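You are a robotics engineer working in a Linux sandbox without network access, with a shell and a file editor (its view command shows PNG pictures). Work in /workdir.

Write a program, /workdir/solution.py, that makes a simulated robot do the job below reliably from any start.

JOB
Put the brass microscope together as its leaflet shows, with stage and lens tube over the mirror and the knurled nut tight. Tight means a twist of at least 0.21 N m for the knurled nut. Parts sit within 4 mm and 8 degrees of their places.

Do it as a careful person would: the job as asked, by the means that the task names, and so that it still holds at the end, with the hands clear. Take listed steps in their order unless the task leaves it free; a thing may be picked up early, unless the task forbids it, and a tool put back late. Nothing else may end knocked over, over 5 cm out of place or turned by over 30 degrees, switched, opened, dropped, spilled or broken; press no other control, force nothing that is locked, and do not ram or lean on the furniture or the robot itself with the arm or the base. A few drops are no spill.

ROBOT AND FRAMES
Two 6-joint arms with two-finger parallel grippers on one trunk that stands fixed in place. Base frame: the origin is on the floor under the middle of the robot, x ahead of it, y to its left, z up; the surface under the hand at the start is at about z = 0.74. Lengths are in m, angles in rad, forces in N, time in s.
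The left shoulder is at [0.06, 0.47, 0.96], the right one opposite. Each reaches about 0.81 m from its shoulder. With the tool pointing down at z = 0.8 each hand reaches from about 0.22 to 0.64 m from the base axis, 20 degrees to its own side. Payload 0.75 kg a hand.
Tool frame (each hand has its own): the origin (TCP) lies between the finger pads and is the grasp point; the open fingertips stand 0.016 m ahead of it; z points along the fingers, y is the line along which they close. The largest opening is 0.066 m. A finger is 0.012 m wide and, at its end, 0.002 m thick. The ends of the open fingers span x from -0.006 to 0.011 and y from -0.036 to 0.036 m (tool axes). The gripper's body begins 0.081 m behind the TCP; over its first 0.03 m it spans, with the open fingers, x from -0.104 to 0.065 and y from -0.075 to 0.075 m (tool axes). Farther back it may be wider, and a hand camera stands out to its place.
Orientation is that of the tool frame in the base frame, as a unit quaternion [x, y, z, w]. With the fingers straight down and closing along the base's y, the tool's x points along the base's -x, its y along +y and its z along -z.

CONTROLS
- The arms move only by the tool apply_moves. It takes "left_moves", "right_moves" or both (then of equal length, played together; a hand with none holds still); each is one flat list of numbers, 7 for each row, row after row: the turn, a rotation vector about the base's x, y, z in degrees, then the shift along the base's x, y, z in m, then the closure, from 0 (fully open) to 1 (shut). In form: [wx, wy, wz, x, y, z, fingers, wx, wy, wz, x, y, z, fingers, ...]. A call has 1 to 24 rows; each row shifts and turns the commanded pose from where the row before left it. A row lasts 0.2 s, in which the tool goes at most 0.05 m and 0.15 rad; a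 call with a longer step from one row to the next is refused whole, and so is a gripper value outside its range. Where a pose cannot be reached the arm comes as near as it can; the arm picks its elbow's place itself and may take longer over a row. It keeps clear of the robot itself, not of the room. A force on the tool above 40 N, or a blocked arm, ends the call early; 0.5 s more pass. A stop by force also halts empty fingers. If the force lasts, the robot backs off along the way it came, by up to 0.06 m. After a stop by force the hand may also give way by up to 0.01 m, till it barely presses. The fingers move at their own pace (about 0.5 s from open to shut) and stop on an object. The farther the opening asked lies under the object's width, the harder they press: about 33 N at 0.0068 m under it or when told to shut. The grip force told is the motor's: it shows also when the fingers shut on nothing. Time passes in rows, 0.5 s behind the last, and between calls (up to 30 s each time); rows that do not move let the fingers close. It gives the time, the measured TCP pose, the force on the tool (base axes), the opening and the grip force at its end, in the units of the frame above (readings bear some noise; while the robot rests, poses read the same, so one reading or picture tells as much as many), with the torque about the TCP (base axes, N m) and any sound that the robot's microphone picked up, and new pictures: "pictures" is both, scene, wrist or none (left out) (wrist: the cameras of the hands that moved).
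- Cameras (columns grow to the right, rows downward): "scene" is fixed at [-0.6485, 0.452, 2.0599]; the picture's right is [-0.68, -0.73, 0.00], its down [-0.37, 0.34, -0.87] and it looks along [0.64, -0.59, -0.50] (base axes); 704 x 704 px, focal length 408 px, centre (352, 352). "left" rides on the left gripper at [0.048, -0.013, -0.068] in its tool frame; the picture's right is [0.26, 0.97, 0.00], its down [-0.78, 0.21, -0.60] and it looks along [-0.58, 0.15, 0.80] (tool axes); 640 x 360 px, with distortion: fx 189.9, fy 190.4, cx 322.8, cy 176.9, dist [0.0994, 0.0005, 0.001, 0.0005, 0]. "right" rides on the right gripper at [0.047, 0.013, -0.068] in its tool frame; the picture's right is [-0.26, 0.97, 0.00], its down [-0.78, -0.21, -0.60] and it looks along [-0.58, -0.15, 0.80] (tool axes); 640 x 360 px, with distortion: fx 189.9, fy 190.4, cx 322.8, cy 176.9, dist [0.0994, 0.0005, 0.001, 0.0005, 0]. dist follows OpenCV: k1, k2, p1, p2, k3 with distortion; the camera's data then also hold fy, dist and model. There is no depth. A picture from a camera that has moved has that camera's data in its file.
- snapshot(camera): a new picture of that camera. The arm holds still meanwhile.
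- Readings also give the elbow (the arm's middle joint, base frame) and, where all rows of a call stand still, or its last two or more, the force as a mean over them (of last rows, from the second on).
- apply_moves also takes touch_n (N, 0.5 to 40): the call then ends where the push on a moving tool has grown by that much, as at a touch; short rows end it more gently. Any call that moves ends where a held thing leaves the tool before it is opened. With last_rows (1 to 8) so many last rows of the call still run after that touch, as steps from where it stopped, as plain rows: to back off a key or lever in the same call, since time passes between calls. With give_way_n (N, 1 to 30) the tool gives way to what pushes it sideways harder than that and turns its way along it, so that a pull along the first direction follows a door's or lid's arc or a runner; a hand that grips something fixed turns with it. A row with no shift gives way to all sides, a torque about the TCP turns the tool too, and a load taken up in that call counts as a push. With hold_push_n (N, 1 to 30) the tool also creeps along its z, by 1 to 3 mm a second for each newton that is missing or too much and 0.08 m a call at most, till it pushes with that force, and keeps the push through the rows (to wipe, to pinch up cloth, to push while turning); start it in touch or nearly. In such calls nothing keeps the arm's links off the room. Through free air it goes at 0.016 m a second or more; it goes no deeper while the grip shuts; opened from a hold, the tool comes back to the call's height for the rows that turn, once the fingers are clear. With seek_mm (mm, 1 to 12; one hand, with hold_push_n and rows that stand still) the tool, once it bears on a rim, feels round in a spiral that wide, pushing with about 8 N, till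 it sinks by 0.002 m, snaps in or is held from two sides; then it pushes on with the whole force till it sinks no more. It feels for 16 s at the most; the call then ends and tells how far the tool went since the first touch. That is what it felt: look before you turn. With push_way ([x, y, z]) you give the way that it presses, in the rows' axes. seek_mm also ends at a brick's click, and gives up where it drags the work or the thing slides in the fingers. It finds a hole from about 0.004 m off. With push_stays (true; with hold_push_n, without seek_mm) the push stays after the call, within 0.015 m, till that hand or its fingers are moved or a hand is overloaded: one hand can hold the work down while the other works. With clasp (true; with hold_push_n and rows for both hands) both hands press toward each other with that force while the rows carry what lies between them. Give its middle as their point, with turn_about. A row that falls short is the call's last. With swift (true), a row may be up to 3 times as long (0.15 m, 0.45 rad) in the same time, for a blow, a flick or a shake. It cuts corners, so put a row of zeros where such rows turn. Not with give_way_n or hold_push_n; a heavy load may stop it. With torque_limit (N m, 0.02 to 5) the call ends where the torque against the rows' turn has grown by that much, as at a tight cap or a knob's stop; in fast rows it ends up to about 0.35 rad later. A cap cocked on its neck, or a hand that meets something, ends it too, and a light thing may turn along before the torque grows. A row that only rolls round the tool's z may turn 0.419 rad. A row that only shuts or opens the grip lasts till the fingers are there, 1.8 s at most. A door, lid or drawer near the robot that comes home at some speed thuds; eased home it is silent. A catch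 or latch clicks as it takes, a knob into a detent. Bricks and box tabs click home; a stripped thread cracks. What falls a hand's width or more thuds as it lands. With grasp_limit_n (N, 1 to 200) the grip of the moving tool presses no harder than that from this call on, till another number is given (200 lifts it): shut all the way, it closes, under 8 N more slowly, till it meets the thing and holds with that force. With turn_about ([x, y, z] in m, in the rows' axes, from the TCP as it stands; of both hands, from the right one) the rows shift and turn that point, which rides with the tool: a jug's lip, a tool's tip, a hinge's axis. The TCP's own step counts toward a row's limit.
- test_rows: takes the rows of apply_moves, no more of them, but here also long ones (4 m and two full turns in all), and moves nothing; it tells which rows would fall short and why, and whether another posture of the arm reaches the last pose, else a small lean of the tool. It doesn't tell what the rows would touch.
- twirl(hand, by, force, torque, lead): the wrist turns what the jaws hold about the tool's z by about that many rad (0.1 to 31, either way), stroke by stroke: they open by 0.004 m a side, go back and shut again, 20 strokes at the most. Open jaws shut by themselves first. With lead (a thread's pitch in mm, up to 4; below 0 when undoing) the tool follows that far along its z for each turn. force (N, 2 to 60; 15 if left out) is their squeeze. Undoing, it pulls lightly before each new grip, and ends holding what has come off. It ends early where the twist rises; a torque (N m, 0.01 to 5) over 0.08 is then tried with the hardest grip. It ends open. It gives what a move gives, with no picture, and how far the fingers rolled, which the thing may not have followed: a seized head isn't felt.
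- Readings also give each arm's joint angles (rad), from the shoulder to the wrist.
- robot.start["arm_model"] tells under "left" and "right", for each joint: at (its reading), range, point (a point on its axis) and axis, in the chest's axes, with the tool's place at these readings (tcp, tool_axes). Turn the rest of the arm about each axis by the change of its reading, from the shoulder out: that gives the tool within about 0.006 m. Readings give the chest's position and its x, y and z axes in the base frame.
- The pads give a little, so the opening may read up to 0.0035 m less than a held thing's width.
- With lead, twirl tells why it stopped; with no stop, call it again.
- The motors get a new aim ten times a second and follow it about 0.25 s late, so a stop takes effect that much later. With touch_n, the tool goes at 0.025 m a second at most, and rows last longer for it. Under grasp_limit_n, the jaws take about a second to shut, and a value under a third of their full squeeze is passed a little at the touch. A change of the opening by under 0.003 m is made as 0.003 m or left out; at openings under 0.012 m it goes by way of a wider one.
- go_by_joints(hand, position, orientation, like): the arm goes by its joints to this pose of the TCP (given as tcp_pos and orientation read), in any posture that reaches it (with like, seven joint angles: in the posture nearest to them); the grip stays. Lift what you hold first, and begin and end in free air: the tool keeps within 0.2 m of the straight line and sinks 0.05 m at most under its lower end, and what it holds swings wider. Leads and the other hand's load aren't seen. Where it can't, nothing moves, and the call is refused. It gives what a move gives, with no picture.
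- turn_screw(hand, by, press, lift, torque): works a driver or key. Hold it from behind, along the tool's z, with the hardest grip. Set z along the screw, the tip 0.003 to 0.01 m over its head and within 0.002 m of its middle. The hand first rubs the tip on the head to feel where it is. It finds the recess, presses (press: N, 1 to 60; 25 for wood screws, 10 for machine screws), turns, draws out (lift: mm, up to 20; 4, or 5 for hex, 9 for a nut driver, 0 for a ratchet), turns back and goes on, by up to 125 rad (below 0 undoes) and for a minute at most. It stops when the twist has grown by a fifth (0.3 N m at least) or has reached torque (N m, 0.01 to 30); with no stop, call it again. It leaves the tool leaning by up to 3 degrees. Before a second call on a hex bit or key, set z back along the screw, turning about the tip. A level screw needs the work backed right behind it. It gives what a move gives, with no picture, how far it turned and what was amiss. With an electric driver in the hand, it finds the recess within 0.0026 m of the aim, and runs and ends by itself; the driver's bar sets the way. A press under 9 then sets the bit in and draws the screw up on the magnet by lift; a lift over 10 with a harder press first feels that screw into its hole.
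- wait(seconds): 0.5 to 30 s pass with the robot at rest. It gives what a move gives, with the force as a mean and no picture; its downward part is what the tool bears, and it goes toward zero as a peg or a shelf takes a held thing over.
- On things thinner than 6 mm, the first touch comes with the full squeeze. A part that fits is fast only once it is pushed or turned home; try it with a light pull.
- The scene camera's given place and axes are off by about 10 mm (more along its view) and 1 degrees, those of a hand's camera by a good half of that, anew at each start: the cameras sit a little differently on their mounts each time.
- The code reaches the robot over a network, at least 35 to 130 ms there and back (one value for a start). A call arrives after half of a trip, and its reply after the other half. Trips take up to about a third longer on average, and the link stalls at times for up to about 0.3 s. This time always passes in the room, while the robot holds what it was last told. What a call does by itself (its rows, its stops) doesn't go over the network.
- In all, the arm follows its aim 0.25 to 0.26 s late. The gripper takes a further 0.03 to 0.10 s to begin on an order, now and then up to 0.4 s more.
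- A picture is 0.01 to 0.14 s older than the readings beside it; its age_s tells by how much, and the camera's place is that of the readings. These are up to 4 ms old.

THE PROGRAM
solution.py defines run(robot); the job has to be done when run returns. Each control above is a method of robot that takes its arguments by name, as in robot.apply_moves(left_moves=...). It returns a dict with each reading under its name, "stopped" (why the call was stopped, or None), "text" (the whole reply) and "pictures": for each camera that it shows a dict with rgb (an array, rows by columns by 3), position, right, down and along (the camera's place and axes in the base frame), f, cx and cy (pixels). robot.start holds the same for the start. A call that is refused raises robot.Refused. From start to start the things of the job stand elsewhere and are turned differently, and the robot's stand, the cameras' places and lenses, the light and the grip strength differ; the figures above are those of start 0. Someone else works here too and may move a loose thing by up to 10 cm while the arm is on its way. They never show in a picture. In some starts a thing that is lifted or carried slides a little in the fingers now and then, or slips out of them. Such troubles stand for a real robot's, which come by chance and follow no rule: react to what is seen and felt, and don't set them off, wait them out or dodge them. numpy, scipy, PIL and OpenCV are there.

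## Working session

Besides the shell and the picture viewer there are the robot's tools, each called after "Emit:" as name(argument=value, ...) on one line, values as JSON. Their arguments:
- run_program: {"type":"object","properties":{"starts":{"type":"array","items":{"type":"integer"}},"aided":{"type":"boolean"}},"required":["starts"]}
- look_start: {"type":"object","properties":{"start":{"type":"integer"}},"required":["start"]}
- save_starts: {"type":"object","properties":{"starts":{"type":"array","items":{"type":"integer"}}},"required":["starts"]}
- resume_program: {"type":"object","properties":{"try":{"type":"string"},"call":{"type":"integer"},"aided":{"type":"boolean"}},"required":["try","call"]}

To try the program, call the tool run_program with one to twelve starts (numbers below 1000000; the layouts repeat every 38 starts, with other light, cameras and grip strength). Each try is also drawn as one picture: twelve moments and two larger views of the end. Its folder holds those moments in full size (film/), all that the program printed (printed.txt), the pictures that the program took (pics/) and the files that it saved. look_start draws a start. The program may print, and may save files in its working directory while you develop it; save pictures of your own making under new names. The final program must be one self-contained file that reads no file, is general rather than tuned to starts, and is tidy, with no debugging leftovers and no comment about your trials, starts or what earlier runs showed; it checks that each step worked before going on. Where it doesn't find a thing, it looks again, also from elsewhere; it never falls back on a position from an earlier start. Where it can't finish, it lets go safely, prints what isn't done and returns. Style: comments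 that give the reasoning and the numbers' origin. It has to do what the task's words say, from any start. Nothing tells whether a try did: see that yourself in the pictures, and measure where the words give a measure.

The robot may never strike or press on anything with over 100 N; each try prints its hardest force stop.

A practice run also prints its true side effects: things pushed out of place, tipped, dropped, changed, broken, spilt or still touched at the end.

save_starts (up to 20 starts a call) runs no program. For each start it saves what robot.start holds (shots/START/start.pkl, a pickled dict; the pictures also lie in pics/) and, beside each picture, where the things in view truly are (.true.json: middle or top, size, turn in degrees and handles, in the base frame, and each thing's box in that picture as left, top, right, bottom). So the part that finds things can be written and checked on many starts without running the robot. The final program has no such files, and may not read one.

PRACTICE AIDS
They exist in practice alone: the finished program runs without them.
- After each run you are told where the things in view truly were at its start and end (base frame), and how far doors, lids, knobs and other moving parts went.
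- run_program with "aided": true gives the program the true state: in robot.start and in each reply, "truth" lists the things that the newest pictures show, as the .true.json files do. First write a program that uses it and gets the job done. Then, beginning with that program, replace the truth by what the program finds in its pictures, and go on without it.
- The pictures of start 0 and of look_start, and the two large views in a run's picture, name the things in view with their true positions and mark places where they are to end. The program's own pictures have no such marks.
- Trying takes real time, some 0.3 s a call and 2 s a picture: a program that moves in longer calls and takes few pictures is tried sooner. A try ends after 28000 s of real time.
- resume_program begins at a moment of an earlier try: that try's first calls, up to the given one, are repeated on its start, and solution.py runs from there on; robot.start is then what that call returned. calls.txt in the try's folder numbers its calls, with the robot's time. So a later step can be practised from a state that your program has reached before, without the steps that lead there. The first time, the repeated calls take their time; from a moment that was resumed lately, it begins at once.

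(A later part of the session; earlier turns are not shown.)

```bash
cd /workdir; cat src/h_plan.py
```

```text
# ------------------------------------------------------------------ planning
CELL = 4 * MM
CORNER = np.array([0.12, -0.52])  # of the part of the table that the hands can reach
CELLS = np.array([190, 280])
TURNS = about(2, np.arange(24) * 15 * DEG)
HOVER = 45 * MM  # over a thing before it is taken, and after it is left
ABOVE_ENTRY = 28 * MM
# Costs are in units of about one radian of lean.
EXTRA_MOVE, IN_THE_WAY = 2.5, 4.0


def cells_of(points):
    """The index of each point's cell in a map of the table."""
    index = np.clip(np.rint((points[..., :2] - CORNER) / CELL), 0, CELLS - 1).astype(int)
    return index[..., 0], index[..., 1]


def distance_map(points):
    empty = np.ones(CELLS, bool)
    empty[cells_of(points)] = False
    return ndimage.distance_transform_edt(empty) * CELL if len(points) else np.ones(CELLS)


def aimed(lean, heading):
    """The tool pointing down with its x to this heading, the wrist leaning that way."""
    return rot(z=heading) @ rot(y=lean) @ rot(x=np.pi)


def lean_of(tools):
    return np.arccos(np.clip(-tools[..., 2, 2], -1, 1))


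class Grip:
    """The tool's pose in a part's frame at one of its holds."""

    def __init__(self, tool, hold):
        self.tool, self.hold = tool, hold


@functools.lru_cache
def grips(name):
    """The grips at which only the pads touch the part."""
    part, found = PARTS[name], []
    rests = [rest @ turn for rest in part.rests for turn in TURNS[::12 if part.round else 24]]
    for hold in part.holds:
        turns = [aimed(lean, side) for side in hold.sides for lean in np.arange(-135, 140, 5) * DEG]
        for turn in turns or [aimed(np.pi / 2, 0) @ rot(z=way * np.pi / 2) for way in (1, -1)]:
            tool = pose(turn, hold.pinch) @ shift(*(0, 0, hold.depth) - FINGERTIP)
            # However the part rests under the tool, the fingertips' corners, 5 mm from their middle, stay above the table.
            for rest in rests:
                across, level, down = (rest @ tool)[2, :3]
                if down < -0.4 and abs(level) < 0.3:
                    low = apply(rest @ tool, FINGERTIP)[2] - 5 * MM * abs(across) - (hold.opening / 2 + 2 * MM) * abs(level) - TABLE
                    tool = shift(*rest[2, :3] * np.clip(0.5 * MM - low, 0, hold.depth + 1 * MM)) @ tool
            if (PALM.distance(part.points, tool).min() > 3 * MM
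                    and jaws(round(hold.width / MM)).distance(part.points, tool).min() > -1.5 * MM):
                found.append(Grip(tool, hold))
    return found


# The nut is turned with the tool's own axis on the screw, and the fingertips 6 mm above the nut's underside.
TURNING_GRIP = Grip(pose(aimed(0, 0), (0, 0, 6 * MM + FINGERTIP[2])), PARTS["nut"].holds[0])


class Stop:
    """One end of a move: the part's place, the hand's way down to it, and the loose parts in that way."""

    def __init__(self, cost=np.inf, place=None, sweep=(), blockers=()):
        self.cost, self.place, self.sweep, self.blockers = cost, place, list(sweep), set(blockers)


class Move:
    """One hand takes a thing by `grip` and leaves it on the "table", in the "block" or at its "seat"."""

    def __init__(self, name, hand, grip, start, end, onto):
        self.name, self.hand, self.grip, self.start, self.end, self.onto = name, hand, grip, start, end, onto
        self.cost = start.cost + end.cost
        self.blockers, self.sweep = start.blockers | end.blockers, start.sweep + end.sweep


def cost_of(choice):
    return choice.cost


class Scene:
    """The things at given places, for trying moves out.

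    clutter: points on everything that isn't part of the kit. table: the map of the
    cells that are known to be bare table or to lie under a part. caution: how much
    more room than usual a hand wants, in m; less if that is below zero."""

    def __init__(self, hands, places, clutter, table, caution=0.0):
        self.hands, self.places, self.clutter, self.table, self.caution = hands, places, clutter, table, caution
        self.clouds = {name: apply(place, PARTS[name].points) for name, place in places.items()}
        self.loose = {name for name in ORDER if name in places and self.clouds[name][:, 2].min() < TABLE + 3 * MM}
        self.clouds["clutter"] = clutter

    def but(self, warier=0.0, **places):
        return Scene(self.hands, {**self.places, **places}, self.clutter, self.table, self.caution + warier)

    def at_turn_of(self, name):
        return self.but(**{other: self.seat_of(other) for other in ORDER[:ORDER.index(name)]})

    def seat_of(self, name):
        return self.places["foot"] @ PARTS[name].seat

    def seated(self, name):
        """By the job's 4 mm and 8 degrees. Only the mirror has room to be off by a little; the others are in or out."""
        if not {name, "foot"} <= set(self.places) or any(hand.holds == name for hand in self.hands.values()):
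            return False
        off = difference(self.seat_of(name), self.places[name])
        if name == "nut":
            off[5] -= np.clip(off[5], -THREAD, 0)
        if name == "mirror" and self.seated("stage"):
            # Under the stage it can't be taken out again, but it can be turned where it sits.
            off[2] -= np.clip(off[2], -30 * DEG, 30 * DEG)
        turn = np.arccos(min(1, self.places[name][2, 2])) if PARTS[name].round else norm(off[:3])
        # Till the nut is tight the arm droops, and sizes are known to about a millimetre.
        return norm(off[3:]) < 4.5 * MM and turn < (6 if name == "mirror" else 8) * DEG

    def lift_for(self, name):
        """How far a thing has to go straight up from where it is to be free."""
        if name == "foot":
            return 2 * HOVER
        off = (self.places[name] - self.seat_of(name))[:3, 3]
        return max(HOVER, PARTS[name].travel + ABOVE_ENTRY - off[2]) if norm(off[:2]) < 8 * MM < off[2] + 0.02 else HOVER

    def gaps(self, body, place, skip=()):
        """The distance to the table and to each thing nearby."""
        gaps = {"table": apply(place, body.corners)[:, 2].min() - TABLE}
        middle = apply(place, body.middle)
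        for name, cloud in self.clouds.items():
            if name not in skip:
                offset = cloud - middle
                near = cloud[np.einsum("ij,ij->i", offset, offset) < (body.radius + 20 * MM) ** 2]
                if len(near):
                    gaps[name] = body.distance(near, place).min()
        return gaps

    def bodies(self, hand, joints, gap):
        """The arm's bodies with their places, and the least distance that each should keep."""
        frames = hand.arm.frames(joints + hand.belief.offset[hand.side])
        return [(PALM, frames[-1], 7 * MM), (jaws(round(gap / MM)), frames[-1], 1.5 * MM), (FOREARM, frames[3], 7 * MM)]

    def clearance(self, hand, joints, gap, carried=None):
        """The least distance that the arm, and a part (name, pose in the tool) with it, keep from anything."""
        bodies = [(body, place) for body, place, _ in self.bodies(hand, joints, gap)]
        if carried:
            bodies.append((PARTS[carried[0]].body, bodies[0][1] @ carried[1]))
        gaps = [min(self.gaps(body, place, carried[:1] if carried else ()).values()) for body, place in bodies]
        return min(*gaps, hand.arm.off_platform(joints) + 10 * MM)

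    def way(self, hand, goal, gap, carried=None):
        """Joint positions that lead to `goal`: up, across and down, no higher than it takes."""
        ends = np.array([hand.joints, goal])
        wanted = min(20 * MM, *[self.clearance(hand, end, gap, carried) - 2 * MM for end in ends])
        heights = hand.arm.tool(ends)[:, 2, 3]
        best = (-np.inf, None)
        # An empty hand crosses above the tallest loose part, in case one has been moved.
        far = norm(np.diff(hand.arm.tool(ends)[:, :2, 3], axis=0))[0] > 0.03
        lowest = max(heights.max(), TABLE + 0.15 * (far and not carried))
        levels = np.arange(lowest, max(1.12, lowest + 0.01), 0.03)
        for level in levels if far and heights.min() < TABLE + 0.2 else [0, *levels]:
            up, down = (hand.arm.lifted(end, np.linspace(0, max(0, level - z), 6)) for end, z in zip(ends, heights))
            corners = np.vstack([up, down[::-1]])
            way = np.vstack([np.linspace(a, b, 2 + int(np.abs(b - a).max() / 0.02)) for a, b in zip(corners, corners[1:])])
            # About every 2 cm that the palm's farthest corner goes.
            steps = difference(hand.arm.tool(way[:-1]), hand.arm.tool(way[1:]))
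            gone = np.cumsum(norm(steps[:, 3:]) + 0.15 * norm(steps[:, :3])) // 0.02
            least = np.inf
            for joints in way[1:][np.diff(gone, prepend=0) > 0]:
                least = min(least, self.clearance(hand, joints, gap, carried))
                if least < best[0]:
                    break
            if least > best[0]:
                best = (least, way)
            if least >= wanted:
                break
        if best[0] < min(wanted, 3 * MM) - 3 * MM:
            raise Trouble(f"the {hand.side} hand has no free way")
        return best[1]

    def strain(self, hand, tools, rise):
        """The cost of tool poses that are reached from `rise` above; infinite beyond the arm's reach."""
        joints = hand.joints_for(np.stack([tools, raised(tools, rise)]))
        room = hand.arm.room(joints).min(0) - self.caution / Arm.FOREARM
        wrist = tools[..., :3, 3] - Arm.HAND * tools[..., :3, 2]
        # The palm would lie on the table, or the wrist come near the robot's mast.
        cramped = (wrist[..., 2] < TABLE + 0.1) | (norm(wrist[..., :2]) < 0.2)
        # A leaning wrist gives way under a push. Of the two ways to lean, the camera sees more from below.
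        cost = lean_of(tools) ** 2 + 0.3 * np.maximum(0, tools[..., 2, 0]) + 0.04 * np.abs(joints[0, ..., 5])
        # Fingers that don't close level would wedge a lying part against the table.
        cost += 5 * np.abs(tools[..., 2, 1])
        return np.where((room > 0.02) & ~cramped, cost + 3 * np.maximum(0, 0.3 - room), np.inf)

    def in_sight(self, hand, name, grip, place):
        """The share of the fixed things round a held part that the camera sees past the part and the fingers."""
        camera = grip.tool @ mount(hand.side)
        points = np.vstack([self.clouds[other][::12] for other in set(self.places) - self.loose - {name}])
        points = apply(inv(place @ camera), points[norm(points[:, :2] - place[:2, 3]) < 0.12])
        nearby = [(PARTS[name].solids, inv(camera)), (fingers(round(grip.hold.width / MM)), inv(mount(hand.side)))]
        framed = (np.abs(points[:, :2]) < FIELD * points[:, 2:]).all(1)
        return np.mean(framed & np.isinf(cast(nearby, points / norm(points)[:, None])[0]))

    def check(self, hand, name, grip, place, rise, cost):
        """The stop with the part at this place, if no more than loose parts are in the way."""
        part, sweep, hit, tight = PARTS[name], [], set(), 0
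        in_hole = apply(place, part.body.corners)[:, 2].min() > TABLE + 3 * MM
        arrives = not np.allclose(place[:3, 2:], self.places[name][:3, 2:], atol=2 * MM)
        for height in np.linspace(0, rise, 2 + int(rise / 0.05)):
            joints = hand.joints_for(raised(place @ grip.tool, height))
            if hand.arm.off_platform(joints) < 0:
                return Stop()
            for body, at, margin in self.bodies(hand, joints, grip.hold.opening):
                for other, gap in self.gaps(body, at, [name]).items():
                    least = margin + self.caution
                    if margin < 2 * MM and other == "table":
                        # The fingertips may come down to the table.
                        least = -np.inf if gap > 0 else np.inf
                    elif margin < 2 * MM:
                        # They may brush the thing that a part sits in.
                        least = margin if other in self.loose else min(least, margin) - 3.5 * MM * in_hole
                    if gap < least:
                        hit.add(other)
                    else:
                        tight = max(tight, max(least, -2 * MM) + 5 * MM - gap if least > -1 else 0)
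                sweep.append((body, at))
                if hit - self.loose:
                    return Stop()
            if arrives:
                gaps = self.gaps(part.body, raised(place, height), [name])
                hit |= {other for other in self.loose if gaps.get(other, 1) < 8 * MM}
                sweep.append((part.body, raised(place, height)))
        if arrives and in_hole:
            # Nothing is fitted blind.
            share = self.in_sight(hand, name, grip, raised(place, part.travel + 14 * MM))
            cost += 4 * max(0, 0.3 - share) if share > 0.06 else np.inf
        return Stop(cost + 120 * tight + IN_THE_WAY * len(hit) + grip.hold.risk, place, sweep, hit)

    def stop(self, hand, name, grip, place, rise):
        """The best stop at this place; a round part may be taken from any side."""
        places = place @ TURNS if PARTS[name].round else place[None]
        # One mishap may be chance; after that, other grips get their turn.
        mishaps = sum(part == name and other.tool[:3, 2] @ grip.tool[:3, 2] > 0.93 for part, other in hand.tried)
        costs, best = self.strain(hand, places @ grip.tool, rise) + 0.4 * max(0, mishaps - 1), Stop()
        for number in np.argsort(costs):
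            if costs[number] >= best.cost:
                break
            best = min(best, self.check(hand, name, grip, places[number], rise, costs[number]), key=cost_of)
        return best

    def takes(self, name):
        """Each hand and grip that can take the part, with the stop there."""
        for hand in self.hands.values():
            if hand.holds == name:
                yield hand, Grip(inv(hand.belief.local[name]), hand.hold), Stop(0, self.places[name])
                return
        for hand in self.hands.values():
            for grip in grips(name):
                stop = self.stop(hand, name, grip, self.places[name], self.lift_for(name))
                if stop.cost < np.inf:
                    yield hand, grip, stop

    def fitting(self, hand, name, grip):
        """The stop at the part's seat."""
        return Stop() if grip.hold.risk else self.stop(hand, name, grip, self.seat_of(name), PARTS[name].travel + ABOVE_ENTRY)

    def spots(self, name):
        """Places where the part can be left for a while: the poses, what they are on and their costs."""
        part = PARTS[name]
        spots = []
        if name == "mirror":
            spots += [(self.seat_of(name) @ turn, "seat", 0.5) for turn in TURNS]
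            if "block" in self.places:
                spots += [(self.places["block"] @ PEG_HOLE @ turn, "block", 0.0) for turn in TURNS]
        taken = distance_map(np.vstack([cloud for other, cloud in self.clouds.items() if other != name]))
        room = np.minimum(taken, ndimage.distance_transform_edt(self.table) * CELL)
        grid = CORNER + CELL * np.stack(np.meshgrid(*[np.arange(0, n, 7) for n in CELLS]), -1).reshape(-1, 2)
        grid = grid[room[cells_of(grid)] > 28 * MM]
        tilt = np.arccos(np.clip(self.places[name][2, 2], -1, 1))
        for rest in part.rests[name == "mirror":]:
            # A part is laid down only as it lies already, or as a step from upside down towards upright.
            alike = abs(np.arccos(rest[2, 2]) - tilt) < 5 * DEG and (part.round or rest[2, :3] @ self.places[name][2, :3] > 0.98)
            if rest[2, 2] < 0.99 and not alike and np.arccos(rest[2, 2]) > tilt - 20 * DEG:
                continue
            if part.round and tilt > 170 * DEG and rest[2, 2] < 0.99:
                # Near the table the hand can't tip it by more than a right angle; it settles the rest of the way.
                pinch = part.holds[0].pinch
                rest = rest @ shift(*pinch) @ about(1, -np.arcsin(rest[2, 2])) @ shift(*-pinch)
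            for turn in TURNS[:1] if part.round and abs(rest[2, 2]) > 0.99 else TURNS[::2]:
                base = turn @ rest
                base[:2, 3] -= apply(base, part.holds[0].pinch)[:2]
                outline = apply(base, part.points[::1 + len(part.points) // 40])[:, :2]
                free = room[cells_of(grid[:, None] + outline)].min(1)
                to_work = norm(grid - apply(self.places["foot"], (0.04, 0, 0))[:2])
                costs = (30 * np.maximum(0, 35 * MM - free) + norm(grid - self.places[name][:2, 3])
                         + 100 * part.height * np.maximum(0, 0.17 - to_work))
                spots += [(shift(*at) @ base, "table", cost) for at, cost in zip(grid[free > 16 * MM], costs[free > 16 * MM])]
        return spots

    def relay(self, name, takes, keep_clear=(), later=None):
        """The best move to a spot from which the part can go on to its seat in the `later` scene; None if there is none."""
        part, spots, later = PARTS[name], self.spots(name), later or self.at_turn_of(name)
        if not spots or not takes:
            return None
        places, own = np.array([spot[0] for spot in spots]), np.array([spot[2] for spot in spots])
        spins = TURNS[::2] if part.round else TURNS[:1]
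        fits = [(hand, grip, later.fitting(hand, name, grip)) for hand in self.hands.values() for grip in grips(name)]
        if self.places[name][2, 2] < 0.9:
            # For a fallen part, it's also of use if the next move can stand it up.
            fits += [(hand, grip, Stop(EXTRA_MOVE + 1 + grip.hold.risk + 2 * lean_of(grip.tool) ** 2))
                     for hand, grip, _ in fits if 25 * DEG < lean_of(grip.tool) < 50 * DEG]
        legs = (self, takes), (later, [each for each in fits if each[2].cost < np.inf])
        costs = [np.array([self.strain(hand, places[:, None] @ (spins @ grip.tool), HOVER).min(1) + stop.cost
                           for hand, grip, stop in ends]).reshape(-1, len(spots)) for _, ends in legs]
        # Without a next move in sight, it helps to bring the part nearer to upright, and to between the hands.
        aimless = 12 + 6 * np.arccos(np.clip(places[:, 2, 2], -1, 1)) + 5 * norm(places[:, :2, 3] - (0.33, 0))
        hopes = own + costs[0].min(0) + np.minimum(costs[1].min(0, initial=np.inf), aimless)
        best, least, tried = None, np.inf, 0
        for spot in np.argsort(hopes):
            if hopes[spot] >= least - 0.05 or tried > 80:
                break
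            points = apply(places[spot], part.points)
            if any(body.distance(points, at).min() < 20 * MM for body, at in keep_clear):
                continue
            tried += 1
            now, onward = (min((Move(name, hand, grip, stop, scene.stop(hand, name, grip, places[spot], HOVER), spots[spot][1])
                                for hand, grip, stop in (ends[number] for number in np.argsort(cost[:, spot])[:6])),
                               key=cost_of, default=Stop()) for (scene, ends), cost in zip(legs, costs))
            total = own[spot] + now.cost + min(onward.cost, aimless[spot])
            if total < least:
                best, least = now, total
        if best:
            best.cost = least + EXTRA_MOVE
        return best

    def plan(self, name):
        """The first move of the cheapest way to bring a part to its seat, or None."""
        takes = list(self.takes(name))
        best = min((Move(name, hand, grip, stop, self.fitting(hand, name, grip), "seat") for hand, grip, stop in takes),
                   key=cost_of, default=Stop())
        if best.cost > EXTRA_MOVE + 0.5:
            best = min(best, self.relay(name, takes) or best, key=cost_of)
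        return best if best.cost < np.inf else None

    def unblocked(self, move, keep_clear=(), depth=3):
        """The move itself, or first the one that takes a loose part out of its way."""
        if move is None or not move.blockers:
            return move
        if depth == 0:
            return None
        keep_clear = [*keep_clear, *move.sweep]
        after = self.but(**{move.name: move.end.place})
        moves = [self.relay(name, list(self.takes(name)), keep_clear, after.at_turn_of(name)) for name in sorted(move.blockers)]
        best = min(filter(None, moves), key=lambda each: (len(each.blockers), each.cost), default=None)
        return self.unblocked(best, keep_clear, depth - 1)

    def with_foresight(self, move, names):
        """The move itself, or first the one that fetches one of these parts, if that would hardly be within reach after it."""
        after = self.but(4 * MM, **{move.name: move.end.place})
        for name in sorted(self.loose.intersection(names) - {move.name} - move.blockers):
            if not any(after.takes(name)):
                early = self.unblocked(self.relay(name, list(self.takes(name)), move.sweep, after.at_turn_of(name)), move.sweep)
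                if early:
                    return early
        return self.unblocked(move)

    def turning_room(self, hand, foot):
        """A hand's joint room, with the tool upright over the post of a foot at these places."""
        tools = foot[..., None, :, :] @ PARTS["nut"].seat @ TURNS[::6] @ TURNING_GRIP.tool
        return hand.arm.room(hand.joints_for(raised(tools, 0.03))).max(-1)

    def slipping(self, goals):
        """For each place and each grip on the post, the cost of the pull that friction alone has to carry.

        That is about as much as the pads can hold on steel, so they had better push with their faces."""
        by = (goals - self.places["foot"])[..., None, :3, 3]
        along = np.array([self.places["foot"][:3, :3] @ grip.tool[:3, 1] for grip in grips("foot")])
        return 80 * np.maximum(0, norm(np.cross(by, along)) - 0.45 * norm(by))

    def slide(self, goal):
        """The best way to slide the foot to this place by its post."""
        start, best, every = self.places["foot"], Stop(), grips("foot")
        way = straight(start, goal, 0.02, 12 * DEG)
        for hand in self.hands.values():
            costs = self.strain(hand, way[[0, -1], None] @ np.array([grip.tool for grip in every]), 2 * HOVER).sum(0)
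            costs += self.slipping(goal)
            for number in np.argsort(costs)[:6]:
                if costs[number] < best.cost:
                    stops = [self.check(hand, "foot", every[number], place, 2 * HOVER, 0) for place in way]
                    if all(stop.cost < np.inf for stop in stops):
                        blockers = set().union(*[stop.blockers for stop in stops])
                        end = Stop(costs[number] + IN_THE_WAY * len(blockers), goal, sum([stop.sweep for stop in stops], []), blockers)
                        best = min(best, Move("foot", hand, every[number], Stop(0, start), end, "table"), key=cost_of)
        return best

    def plan_foot(self):
        """Where the foot should stand: the move that slides it there, or None if it stands well.

        Far from both shoulders the tool can't stand upright over the post, as the nut needs it to."""
        start = self.places["foot"]
        steps = np.arange(-10, 11) * 0.02
        # The grip on the post can only turn the foot while it slides.
        goals = np.array([moved(start, np.array([0, 0, turn * DEG, x, y, 0])) for x in steps for y in steps
                          for turn in (0, -15, 15, -30, 30) if abs(turn) * 3 * MM <= np.hypot(x, y)])
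        room = np.max([self.turning_room(hand, goals) for hand in self.hands.values()], 0)
        goals, room = goals[room > 0.17], room[room > 0.17]
        whole = difference(np.broadcast_to(start, goals.shape), goals)
        outline = PARTS["foot"].points[PARTS["foot"].points[:, 2] < 12 * MM][::4]
        ways = np.stack([apply(moved(start, by * part), outline) for by in whole for part in np.linspace(0.2, 1, 5)])
        swept = cells_of(ways.reshape(len(goals), -1, 3))
        costs = 6 * norm(whole[:, 3:]) + 0.5 * np.abs(whole[:, 2]) + 8 * np.maximum(0, 0.3 - room)
        costs += np.where(norm(whole) > 1e-6, EXTRA_MOVE / 2 + np.where(self.table[swept].all(1), 0, np.inf), 0)
        in_the_way = np.zeros(len(goals))
        for name, cloud in self.clouds.items():
            if name in self.loose or name in ("block", "clutter"):
                distances = distance_map(cloud)
                limit = min(12 * MM, distances[cells_of(apply(start, outline))].min() - 1 * MM)
                in_the_way += np.where(distances[swept].min(1) < limit, IN_THE_WAY if name in self.loose else np.inf, 0)
        tools = start @ np.array([grip.tool for grip in grips("foot")])
        taking = np.min([self.strain(hand, tools, 2 * HOVER) for hand in self.hands.values()], 0)
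        sliding = np.where(norm(whole) > 1e-6, (self.slipping(goals) + 1.5 * taking).min(1), 0)
        hopes = costs + in_the_way + sliding + self.mirror_hopes(goals)
        best, least = None, np.inf
        for number in np.argsort(hopes)[:25]:
            if hopes[number] >= least - 0.3:
                break
            move = self.slide(goals[number]) if norm(whole[number]) > 1e-6 else Stop(0)
            total = costs[number] + move.cost
            if total < least:
                # Parts that are in the foot's way will have been moved by then.
                mirror = self.but(foot=goals[number], **{name: shift(z=-1) for name in move.blockers}).plan("mirror")
                total += mirror.cost if mirror else 50
            if total < least:
                best, least = move, total
        if best is None:
            raise Trouble("there is no place for the foot where a hand can turn the nut")
        return best if isinstance(best, Move) else None

    def mirror_hopes(self, feet):
        """Roughly what the mirror's move costs for a foot at each of these places."""
        seats, hopes = feet @ PARTS["mirror"].seat, np.full(len(feet), EXTRA_MOVE + 2.0)
        for hand in self.hands.values():
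            for grip in grips("mirror"):
                # Only a wrist that leans away from the post clears it.
                if grip.tool[0, 2] < -0.17:
                    taking = self.strain(hand, self.places["mirror"] @ grip.tool, HOVER)
                    hopes = np.minimum(hopes, taking + self.strain(hand, seats @ grip.tool, HOVER))
        return hopes
```

```bash
cd /workdir; cat src/j_sight.py
```

```text
# ------------------------------------------------------------------ looking about
def in_pads(local, turn, move):
    """The covariance of a held part that shifts between the pads; the deviations go by the tool's axes."""
    change = carry_change(inv(local) @ shift(*FINGERTIP - (0, 0, 9 * MM)))
    return change @ spread(np.multiply(turn, DEG), np.multiply(move, MM)) @ change.T


def on_level(place, turn, move, tilt=0.1 * DEG, rise=0.3 * MM):
    """The covariance of a thing that rests on something level."""
    axes = carry_change(pose(place[:3, :3].T))
    return axes @ spread((tilt, tilt, turn), (move, move, rise)) @ axes.T


def resting(name, place):
    """The nearest pose in which a thing rests on the table."""
    part = PARTS[name]
    rests = spun = np.array(part.rests)
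    if part.round:
        spun = np.array([rest @ about(2, np.arctan2(*rest[2, 1::-1]) - np.arctan2(*place[2, 1::-1])) for rest in rests])
    nearest = np.argmax(spun[:, 2, :3] @ place[2, :3])
    return shift(*place[:2, 3]) @ about(2, heading(place @ inv(spun[nearest]))) @ rests[nearest]


class Sight(Rig):
    """Takes the hands about the table, and keeps the belief in step with their pictures."""
    # The share of a thing's outline that has to show: it is mostly 0.7 to 0.9 at its place, and under 0.5 elsewhere.
    GOOD = 0.55
    MIDDLE = np.array([0.48, 0.04, TABLE])  # of what both hands can reach

    def __init__(self, robot):
        super().__init__(robot)
        self.clutter, self.table = np.zeros((0, 3)), np.ones(CELLS, bool)
        self.doubted = set()  # things that may no longer be where they are believed to be
        self.confirmed = set()  # things that didn't show in a picture, but were then found where they were
        self.misses = collections.Counter()  # how many views in a row have failed to show each thing
        self.random = np.random.default_rng(0)

    def places(self):
        return {name: self.belief.place(name) for name in self.belief.things()}

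    def scene(self):
        return Scene(self.hands, self.places(), self.clutter, self.table)

    def travel(self, hand, tool, gap=None):
        goal = hand.joints_for(tool)
        if hand.arm.room(goal) < -0.08:
            raise Trouble(f"the {hand.side} hand can't reach that far")
        carried = hand.holds and (hand.holds, self.belief.local[hand.holds])
        way = self.scene().way(hand, goal, max(hand.gap, gap or 0), carried)
        if gap:
            hand.closure = max(0, 1 - gap / FULL_GAP)
        hand.follow(way, 0.025 if carried else 0.04)

    def park(self, hand):
        """High up in front of its own shoulder, clear of the work and of the other arm."""
        tool = pose(aimed(0, np.pi), hand.arm.shoulder * (1, 0.95, 1) + (0.22, 0, 0.06))
        if norm((hand.place - tool)[:3, 3]) > 0.05:
            self.travel(hand, tool)

    def go(self, hand, tool, gap=None):
        for other in self.hands.values():
            if other is not hand:
                self.park(other)
        self.travel(hand, tool, gap)

    def stand(self, name, place, turn=3 * DEG, move=4 * MM):
        """Believe that a thing rests on the table at about this place."""
        place = resting(name, place)
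        self.belief.add(name, None, place, np.zeros((6, 6)))
        self.belief.loosen(name, on_level(place, turn, move))

    def fit_at(self, view, name, places, covariance, held=False):
        """Look for a thing's edges in a view, with everything at about these places."""
        from_room = inv(view.camera)
        others = [(PARTS[other].solids, from_room @ place) for other, place in places.items() if other != name]
        view.hidden = np.zeros_like(view.fingers) if held else view.fingers
        if held:
            others.append((fingers(view.gap), view.tool))

        def on_table(rays):
            rays = rays @ from_room[:3, :3]
            far = (TABLE - view.camera[2, 3]) / np.minimum(rays[:, 2:], -1e-3)
            return (far[:, 0] < 1) & self.table[cells_of(view.camera[:3, 3] + far * rays)]

        return Fit(view, PARTS[name].solids, from_room @ places[name], covariance, others, on_table)

    def fit(self, view, name, extra=np.zeros((6, 6))):
        """Look for a thing's edges near where it is believed to be."""
        camera = view.side + " camera"
        view.camera = self.belief.place(camera)
        covariance = 1.5 * self.belief.doubt(camera, name) + spread(0.3 * DEG, 0.5 * MM) + extra
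        return self.fit_at(view, name, self.places(), covariance, self.belief.parent[name] == view.side)

    def take_in(self, view, name, fit):
        # What the model's own errors leave open, more so along the line of sight.
        sight = inv(fit.place)[:3, 3]
        noise = spread(0.25 * DEG, 0.15 * MM)
        noise[3:, 3:] += np.outer(sight, sight) * 0.003 ** 2
        self.belief.measure(view.side + " camera", name, fit.information, fit.pull, noise)

    def frame(self, view):
        """Note where a view's camera was, and what the fingers hide in it."""
        view.camera = self.belief.place(view.side + " camera")
        view.tool = inv(self.belief.local[view.side + " camera"])
        view.hidden = view.fingers = cv2.dilate(view.cover(fingers(view.gap), view.tool), np.ones((7, 7), np.uint8))

    def register(self, view, wanted=()):
        """Correct the belief by the things in a view, and tell which of them showed."""
        belief, shown = self.belief, []
        self.frame(view)
        for name in belief.things():
            if {name, belief.parent[name]} & self.doubted:
                continue
            fit = self.fit(view, name)
            if belief.parent[name] == view.side:
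                # From so near, the picture tells a small tilt worse than the way of taking hold did.
                slide = in_pads(belief.local[name], (2, 12, 3), (4, 1, 4))
                free = self.fit(view, name, slide)
                if free.score > max(self.GOOD, fit.score + 0.06):
                    belief.loosen(name, slide)
                    fit = self.fit(view, name)
            elif name in wanted and (fit.score < 0.7 or fit.surprise > 25):
                nudge = spread(np.array([2, 2, 8]) * DEG, np.array([6, 6, 3]) * MM)
                if self.fit(view, name, nudge).score > max(self.GOOD, fit.score) + 0.07:
                    belief.loosen(name, nudge)
                    fit = self.fit(view, name)
            # A small piece of an outline can match a wrong edge, so it has to be clear and just where it is expected.
            enough = 25 if fit.score > 0.75 and fit.surprise < 5 else np.clip(0.25 * fit.whole, 25, 150)
            if fit.score > self.GOOD and fit.count > enough:
                self.take_in(view, name, fit)
                shown.append(name)
                self.misses[name] = 0
            elif fit.score < 0.4 and fit.count > max(40, 0.4 * fit.whole):
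                self.misses[name] += 1
        self.frame(view)
        return shown

    def review(self, views):
        """Go through earlier views again, with what is known now."""
        for view in views:
            self.belief.set_joints(view.side, view.joints)
            self.register(view)
        for hand in self.hands.values():
            self.belief.set_joints(hand.side, hand.joints)

    def look(self, hand, *wanted):
        """Take a picture, in which the wanted things have to be where they are believed to be."""
        shown = self.register(self.picture(hand), wanted)
        # What it carries may hide the foot, and vouches for it.
        shown += [self.belief.parent[name] for name in shown]
        missing = [name for name in wanted if name not in shown and name not in self.confirmed]
        if missing:
            raise Trouble(f"the {missing[0]} isn't where it was", *missing)

    def mind_misses(self, most):
        gone = [name for name, count in self.misses.items() if count >= most]
        self.misses.subtract({name: self.misses[name] for name in gone})
        if gone:
            raise Trouble(f"the {gone[0]} no longer shows where it was", *gone)

    def viewpoints(self, hand, target, count):
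        """Tool poses from which the camera looks at a point, and which differ as much as they can."""
        around, roll, away, height = self.random.uniform((0, 0, 0.03, 0.27), (7, 7, 0.24, 0.32), (3000, 4)).T
        eyes = np.c_[target[0] + away * np.cos(around), target[1] + away * np.sin(around), TABLE + height]
        cameras = about(2, around) @ about(1, np.pi + np.arctan2(away, height)) @ about(2, roll)
        cameras[:, :3, 3] = eyes
        tools = cameras @ inv(mount(hand.side))
        joints = hand.joints_for(tools)
        fine = ((hand.arm.room(joints) > 0.15) & (np.abs(joints[:, 3]) < 0.9) & (np.abs(joints[:, 5]) < 2.3)
                & (lean_of(tools) < 42 * DEG) & (eyes[:, 0] > 0.17) & (tools[:, 2, 3] > 0.95))
        if not len(self.clutter):
            # Till the table is mapped, keep to this side of the post: the leaflet stands behind it.
            fine &= eyes[:, 0] < (self.belief.place("foot")[0, 3] + 0.03 if self.belief.things() else 0.4)
        tools, marks = tools[fine], np.c_[eyes, 0.04 * joints][fine]
        scene, chosen = self.scene(), []
        apart = 1 + norm(marks - marks.sum(0) / max(1, len(marks)))
        while len(chosen) < count and apart.max(initial=0) > 0:
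            number = apart.argmax()
            if scene.clearance(hand, hand.joints_for(tools[number]), FULL_GAP) > 18 * MM:
                chosen.append(tools[number])
                apart = np.minimum(apart, norm(marks - marks[number]))
            apart[number] = 0
        return sorted(chosen, key=lambda tool: hand.joints_for(tool)[5])

    def tour(self, hand, target, count):
        """Pictures of a point from several sides."""
        views = []
        for tool in self.viewpoints(hand, target, count):
            self.go(hand, tool, FULL_GAP)
            views.append(self.picture(hand))
            self.register(views[-1])
        return views

    def spot_foot(self, view):
        """Find the foot in one view of a hand whose error is still unknown; that takes out most of the error."""
        foot, belief = PARTS["foot"], self.belief
        self.frame(view)
        colours = Colours([view], self.MIDDLE, 0.3, 0.06)
        fits = [self.fit_at(view, "foot", {"foot": place}, on_level(place, 7 * DEG, 5 * MM, 3 * DEG, 8 * MM))
                for place in colours.likeliest(foot, list(colours.on_table(foot, foot.rests[0], self.table)), 6)]
        fit = max((fit for fit in fits if fit.count > max(120, 0.3 * fit.whole)), key=lambda fit: fit.score, default=None)
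        if fit is None or fit.score < self.GOOD + 0.05:
            return False
        if "foot" not in belief.things():
            self.stand("foot", view.camera @ fit.place, 10 * DEG, 40 * MM)
        for _ in range(2):
            belief.know(view.side + " camera", "foot", fit.place, 1.5 * DEG, 3 * MM)
        return "foot" in self.register(view)

    def calibrate(self, hand):
        """Views of the foot from several sides, after a first one that shows it well."""
        for tool in [None, *self.viewpoints(hand, self.MIDDLE, 4), *self.viewpoints(hand, self.MIDDLE, 6)]:
            if tool is not None:
                self.go(hand, tool, FULL_GAP)
            view = self.picture(hand)
            if self.spot_foot(view):
                return [view, *self.tour(hand, apply(self.belief.place("foot"), (0.04, 0, 0)), 4)]
        raise Trouble(f"the {hand.side} camera doesn't find the microscope's foot")

    def with_load(self, name, place):
        """Where everything is if this thing, with what it carries, is at this place."""
        places = self.places()
        for other in places:
            if self.belief.parent[other] == name:
                places[other] = place @ self.belief.local[other]
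        return {**places, name: place}

    def match(self, views, name, place):
        """The pose near this one that suits the views, and the share of the outline that shows in the better ones."""
        points = apply(place, PARTS[name].inside)
        sizes = []
        for view in views:
            view.hidden = view.fingers
            sizes.append(max(0, pixels_of(view, points)[1].mean() - 0.5) / norm(view.camera[:3, 3] - points[0]))
        views = [views[number] for number in np.argsort(sizes)[::-1][:7] if sizes[number] > 0]
        # Only what rests on the table is known to stand level.
        free = points[:, 2].min() > TABLE + 6 * MM
        for turn, move in ((7 * DEG, 3 * MM), (1.5 * DEG, 1.2 * MM)):
            covariance = on_level(place, turn, move, turn / 3 if free else 0.5 * DEG, move if free else 0.8 * MM)
            fits = [(view, self.fit_at(view, name, self.with_load(name, place), covariance)) for view in views]
            fits = sorted((each for each in fits if each[1].count > 25), key=lambda each: -each[1].score)
            fits = fits[:max(2, (2 * len(fits) + 2) // 3)]
            score = np.mean([fit.score for _, fit in fits]) if len(fits) > 1 else 0
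            if score < self.GOOD - 0.1:
                break
            place = changed(place, np.median([fit.step for _, fit in fits], 0))
            place = place if free else resting(name, place)
        return score, place

    def candidates(self, colours, name, table, count):
        """Where a part may be: on the table, in the block, and if it was found before, also where it
        was, on the way to its seat, or lying."""
        part, places = PARTS[name], self.places()
        # A part hides up to 8 cm of the table round its middle.
        open_cells = ndimage.distance_transform_edt(~ndimage.binary_fill_holes(table)) * CELL < 0.08
        open_cells[[0, -1]] = open_cells[:, [0, -1]] = False
        for other in set(places) - self.doubted - {name}:
            cloud = apply(places[other], PARTS[other].points)
            open_cells &= distance_map(cloud[cloud[:, 2] < TABLE + 10 * MM]) > 6 * MM
        found = colours.likeliest(part, list(colours.on_table(part, part.rests[0], open_cells)), count)
        if name == "block":
            # Its colour tells little about where its ends are, and which is which.
            found = [place @ shift(x) @ turn for place in found[:count // 3] for x in np.arange(-4, 5) * 16 * MM for turn in TURNS[::12]]
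        if name == "mirror" and "block" in places:
            found += list(places["block"] @ PEG_HOLE @ TURNS)
        if name in places:
            found.append(places[name])
        if name in places and name in ORDER:
            seat = places["foot"] @ part.seat
            heights = np.arange(-8 * MM, part.travel, CELL)
            found += list(seat @ TURNS) if name == "mirror" else colours.likeliest(part, [raised(seat, z) for z in heights], 3)
            found += colours.likeliest(part, [place for rest in part.rests[1:] for place in colours.on_table(part, rest, open_cells)], 2 * count)
        return found

    def overlap(self, name, place):
        """How much of a thing at this place would lie inside one that is known."""
        points, most = apply(place, PARTS[name].inside), 0
        for other in set(self.belief.things()) - self.doubted - {name}:
            local = apply(inv(self.belief.place(other)), points)
            # Only above the table can one part sit in another's hole.
            inside = PARTS[other].stuff_at(local) >= 0 if points[:, 2].min() > TABLE + 6 * MM else PARTS[other].body.distance(local) < 0
            most = max(most, inside.mean() * (self.belief.parent[other] != name))
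        return most

    def search(self, views, colours, names, table):
        """Find these things in the views; returns the ones that are still missing.

        The clearest finds count first. They rule out false ones, and show where the mirror may stand."""
        missing = set(names)
        for count, least in ((4, self.GOOD + 0.15), (4, self.GOOD + 0.1), (10, self.GOOD + 0.05)):
            found = [(*self.match(views, name, place), name) for name in PARTS if name in missing
                     for place in self.candidates(colours, name, table, count)]
            for score, place, name in sorted(found, key=lambda each: -each[0]):
                if score > 0.45: print('    cand', count, name, f'{score:.2f}', place[:3, 3] * 1000, place[2, :3], round(heading(place) / DEG), round(self.overlap(name, place), 2)) #DBG
                if name in missing and score > least and self.overlap(name, place) < 0.25:
                    missing.remove(name)
                    self.doubted.discard(name)
                    self.settle(name, place)
        return missing

    def settle(self, name, place):
        """Believe that a thing is where it was just found."""
        belief = self.belief
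        if name in belief.things() and norm(difference(belief.place(name), place)[3:]) < 4 * MM:
            self.confirmed.add(name)
        if apply(place, PARTS[name].inside)[:, 2].min() < TABLE + 6 * MM:
            self.stand(name, place, 2 * DEG, 2 * MM)
            return
        base = "foot" if norm((inv(belief.place("foot") @ PARTS[name].seat) @ place)[:2, 3]) < 15 * MM else "block"
        belief.add(name, base, inv(belief.place(base)) @ place, np.zeros((6, 6)))
        belief.loosen(name, spread(2 * DEG, 1.5 * MM))

    def survey(self):
        """Find the kit and map the table."""
        views = []
        for hand, aside in zip(self.hands.values(), ((0, 0.18, 0), (0, -0.23, 0))):
            views += self.calibrate(hand)
            views += self.tour(hand, apply(self.belief.place("foot"), (0.07, 0, 0)) + aside, 3)
        for attempt in range(4):
            self.review(views)
            colours = Colours(views, self.MIDDLE, 0.44, 0.07)
            missing = self.search(views, colours, set(PARTS) - set(self.belief.things()), map_table(views, self.places())[0])
            if not missing:
                break
            # Someone may have moved a thing meanwhile, so the oldest views make way for new ones.
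            views = views[len(views) // 2:]
            for hand, side in zip(self.hands.values(), (1, -1)):
                views += self.tour(hand, self.MIDDLE + (0.1 * (-1) ** attempt, 0.2 * side, 0), 5)
        self.review(views)
        self.table, self.clutter = map_table(views, self.places())
        if missing - {"block"}:
            raise Trouble(f"the {' and the '.join(sorted(missing))} can't be found")

    def find_again(self):
        """Look round the doubted things' last places, and then farther afield."""
        for x, y in ((0, 0), (0, 0), (0, 0), (-0.1, 0.15), (-0.1, -0.15), (0.1, 0.15), (0.1, -0.15)):
            first = next(name for name in PARTS if name in self.doubted)
            middle = np.r_[self.belief.place(first)[:2, 3] + (x, y), TABLE]
            hands = sorted((hand for hand in self.hands.values() if not hand.holds), key=lambda hand: norm(hand.arm.shoulder - middle))
            # What is out of reach is looked at from nearer by.
            views = []
            for hand, target in ((hand, middle + part * (self.MIDDLE - (0.1, 0, 0) - middle)) for part in (0, 0.3, 0.6) for hand in hands):
                if len(views) < 4:
                    views += self.tour(hand, target, 6 - len(views))
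            colours = Colours(views, middle, 0.24, 0.22)
            # What the foot or the block carries can be found only after it.
            for names in ({"foot", "block"}, set(ORDER)):
                if "foot" not in self.doubted or "foot" in names:
                    self.search(views, colours, names & self.doubted, self.table)
                    self.review(views)
            if not self.doubted:
                return
        raise Hopeless(f"the {' and the '.join(sorted(self.doubted))} can't be found")
```

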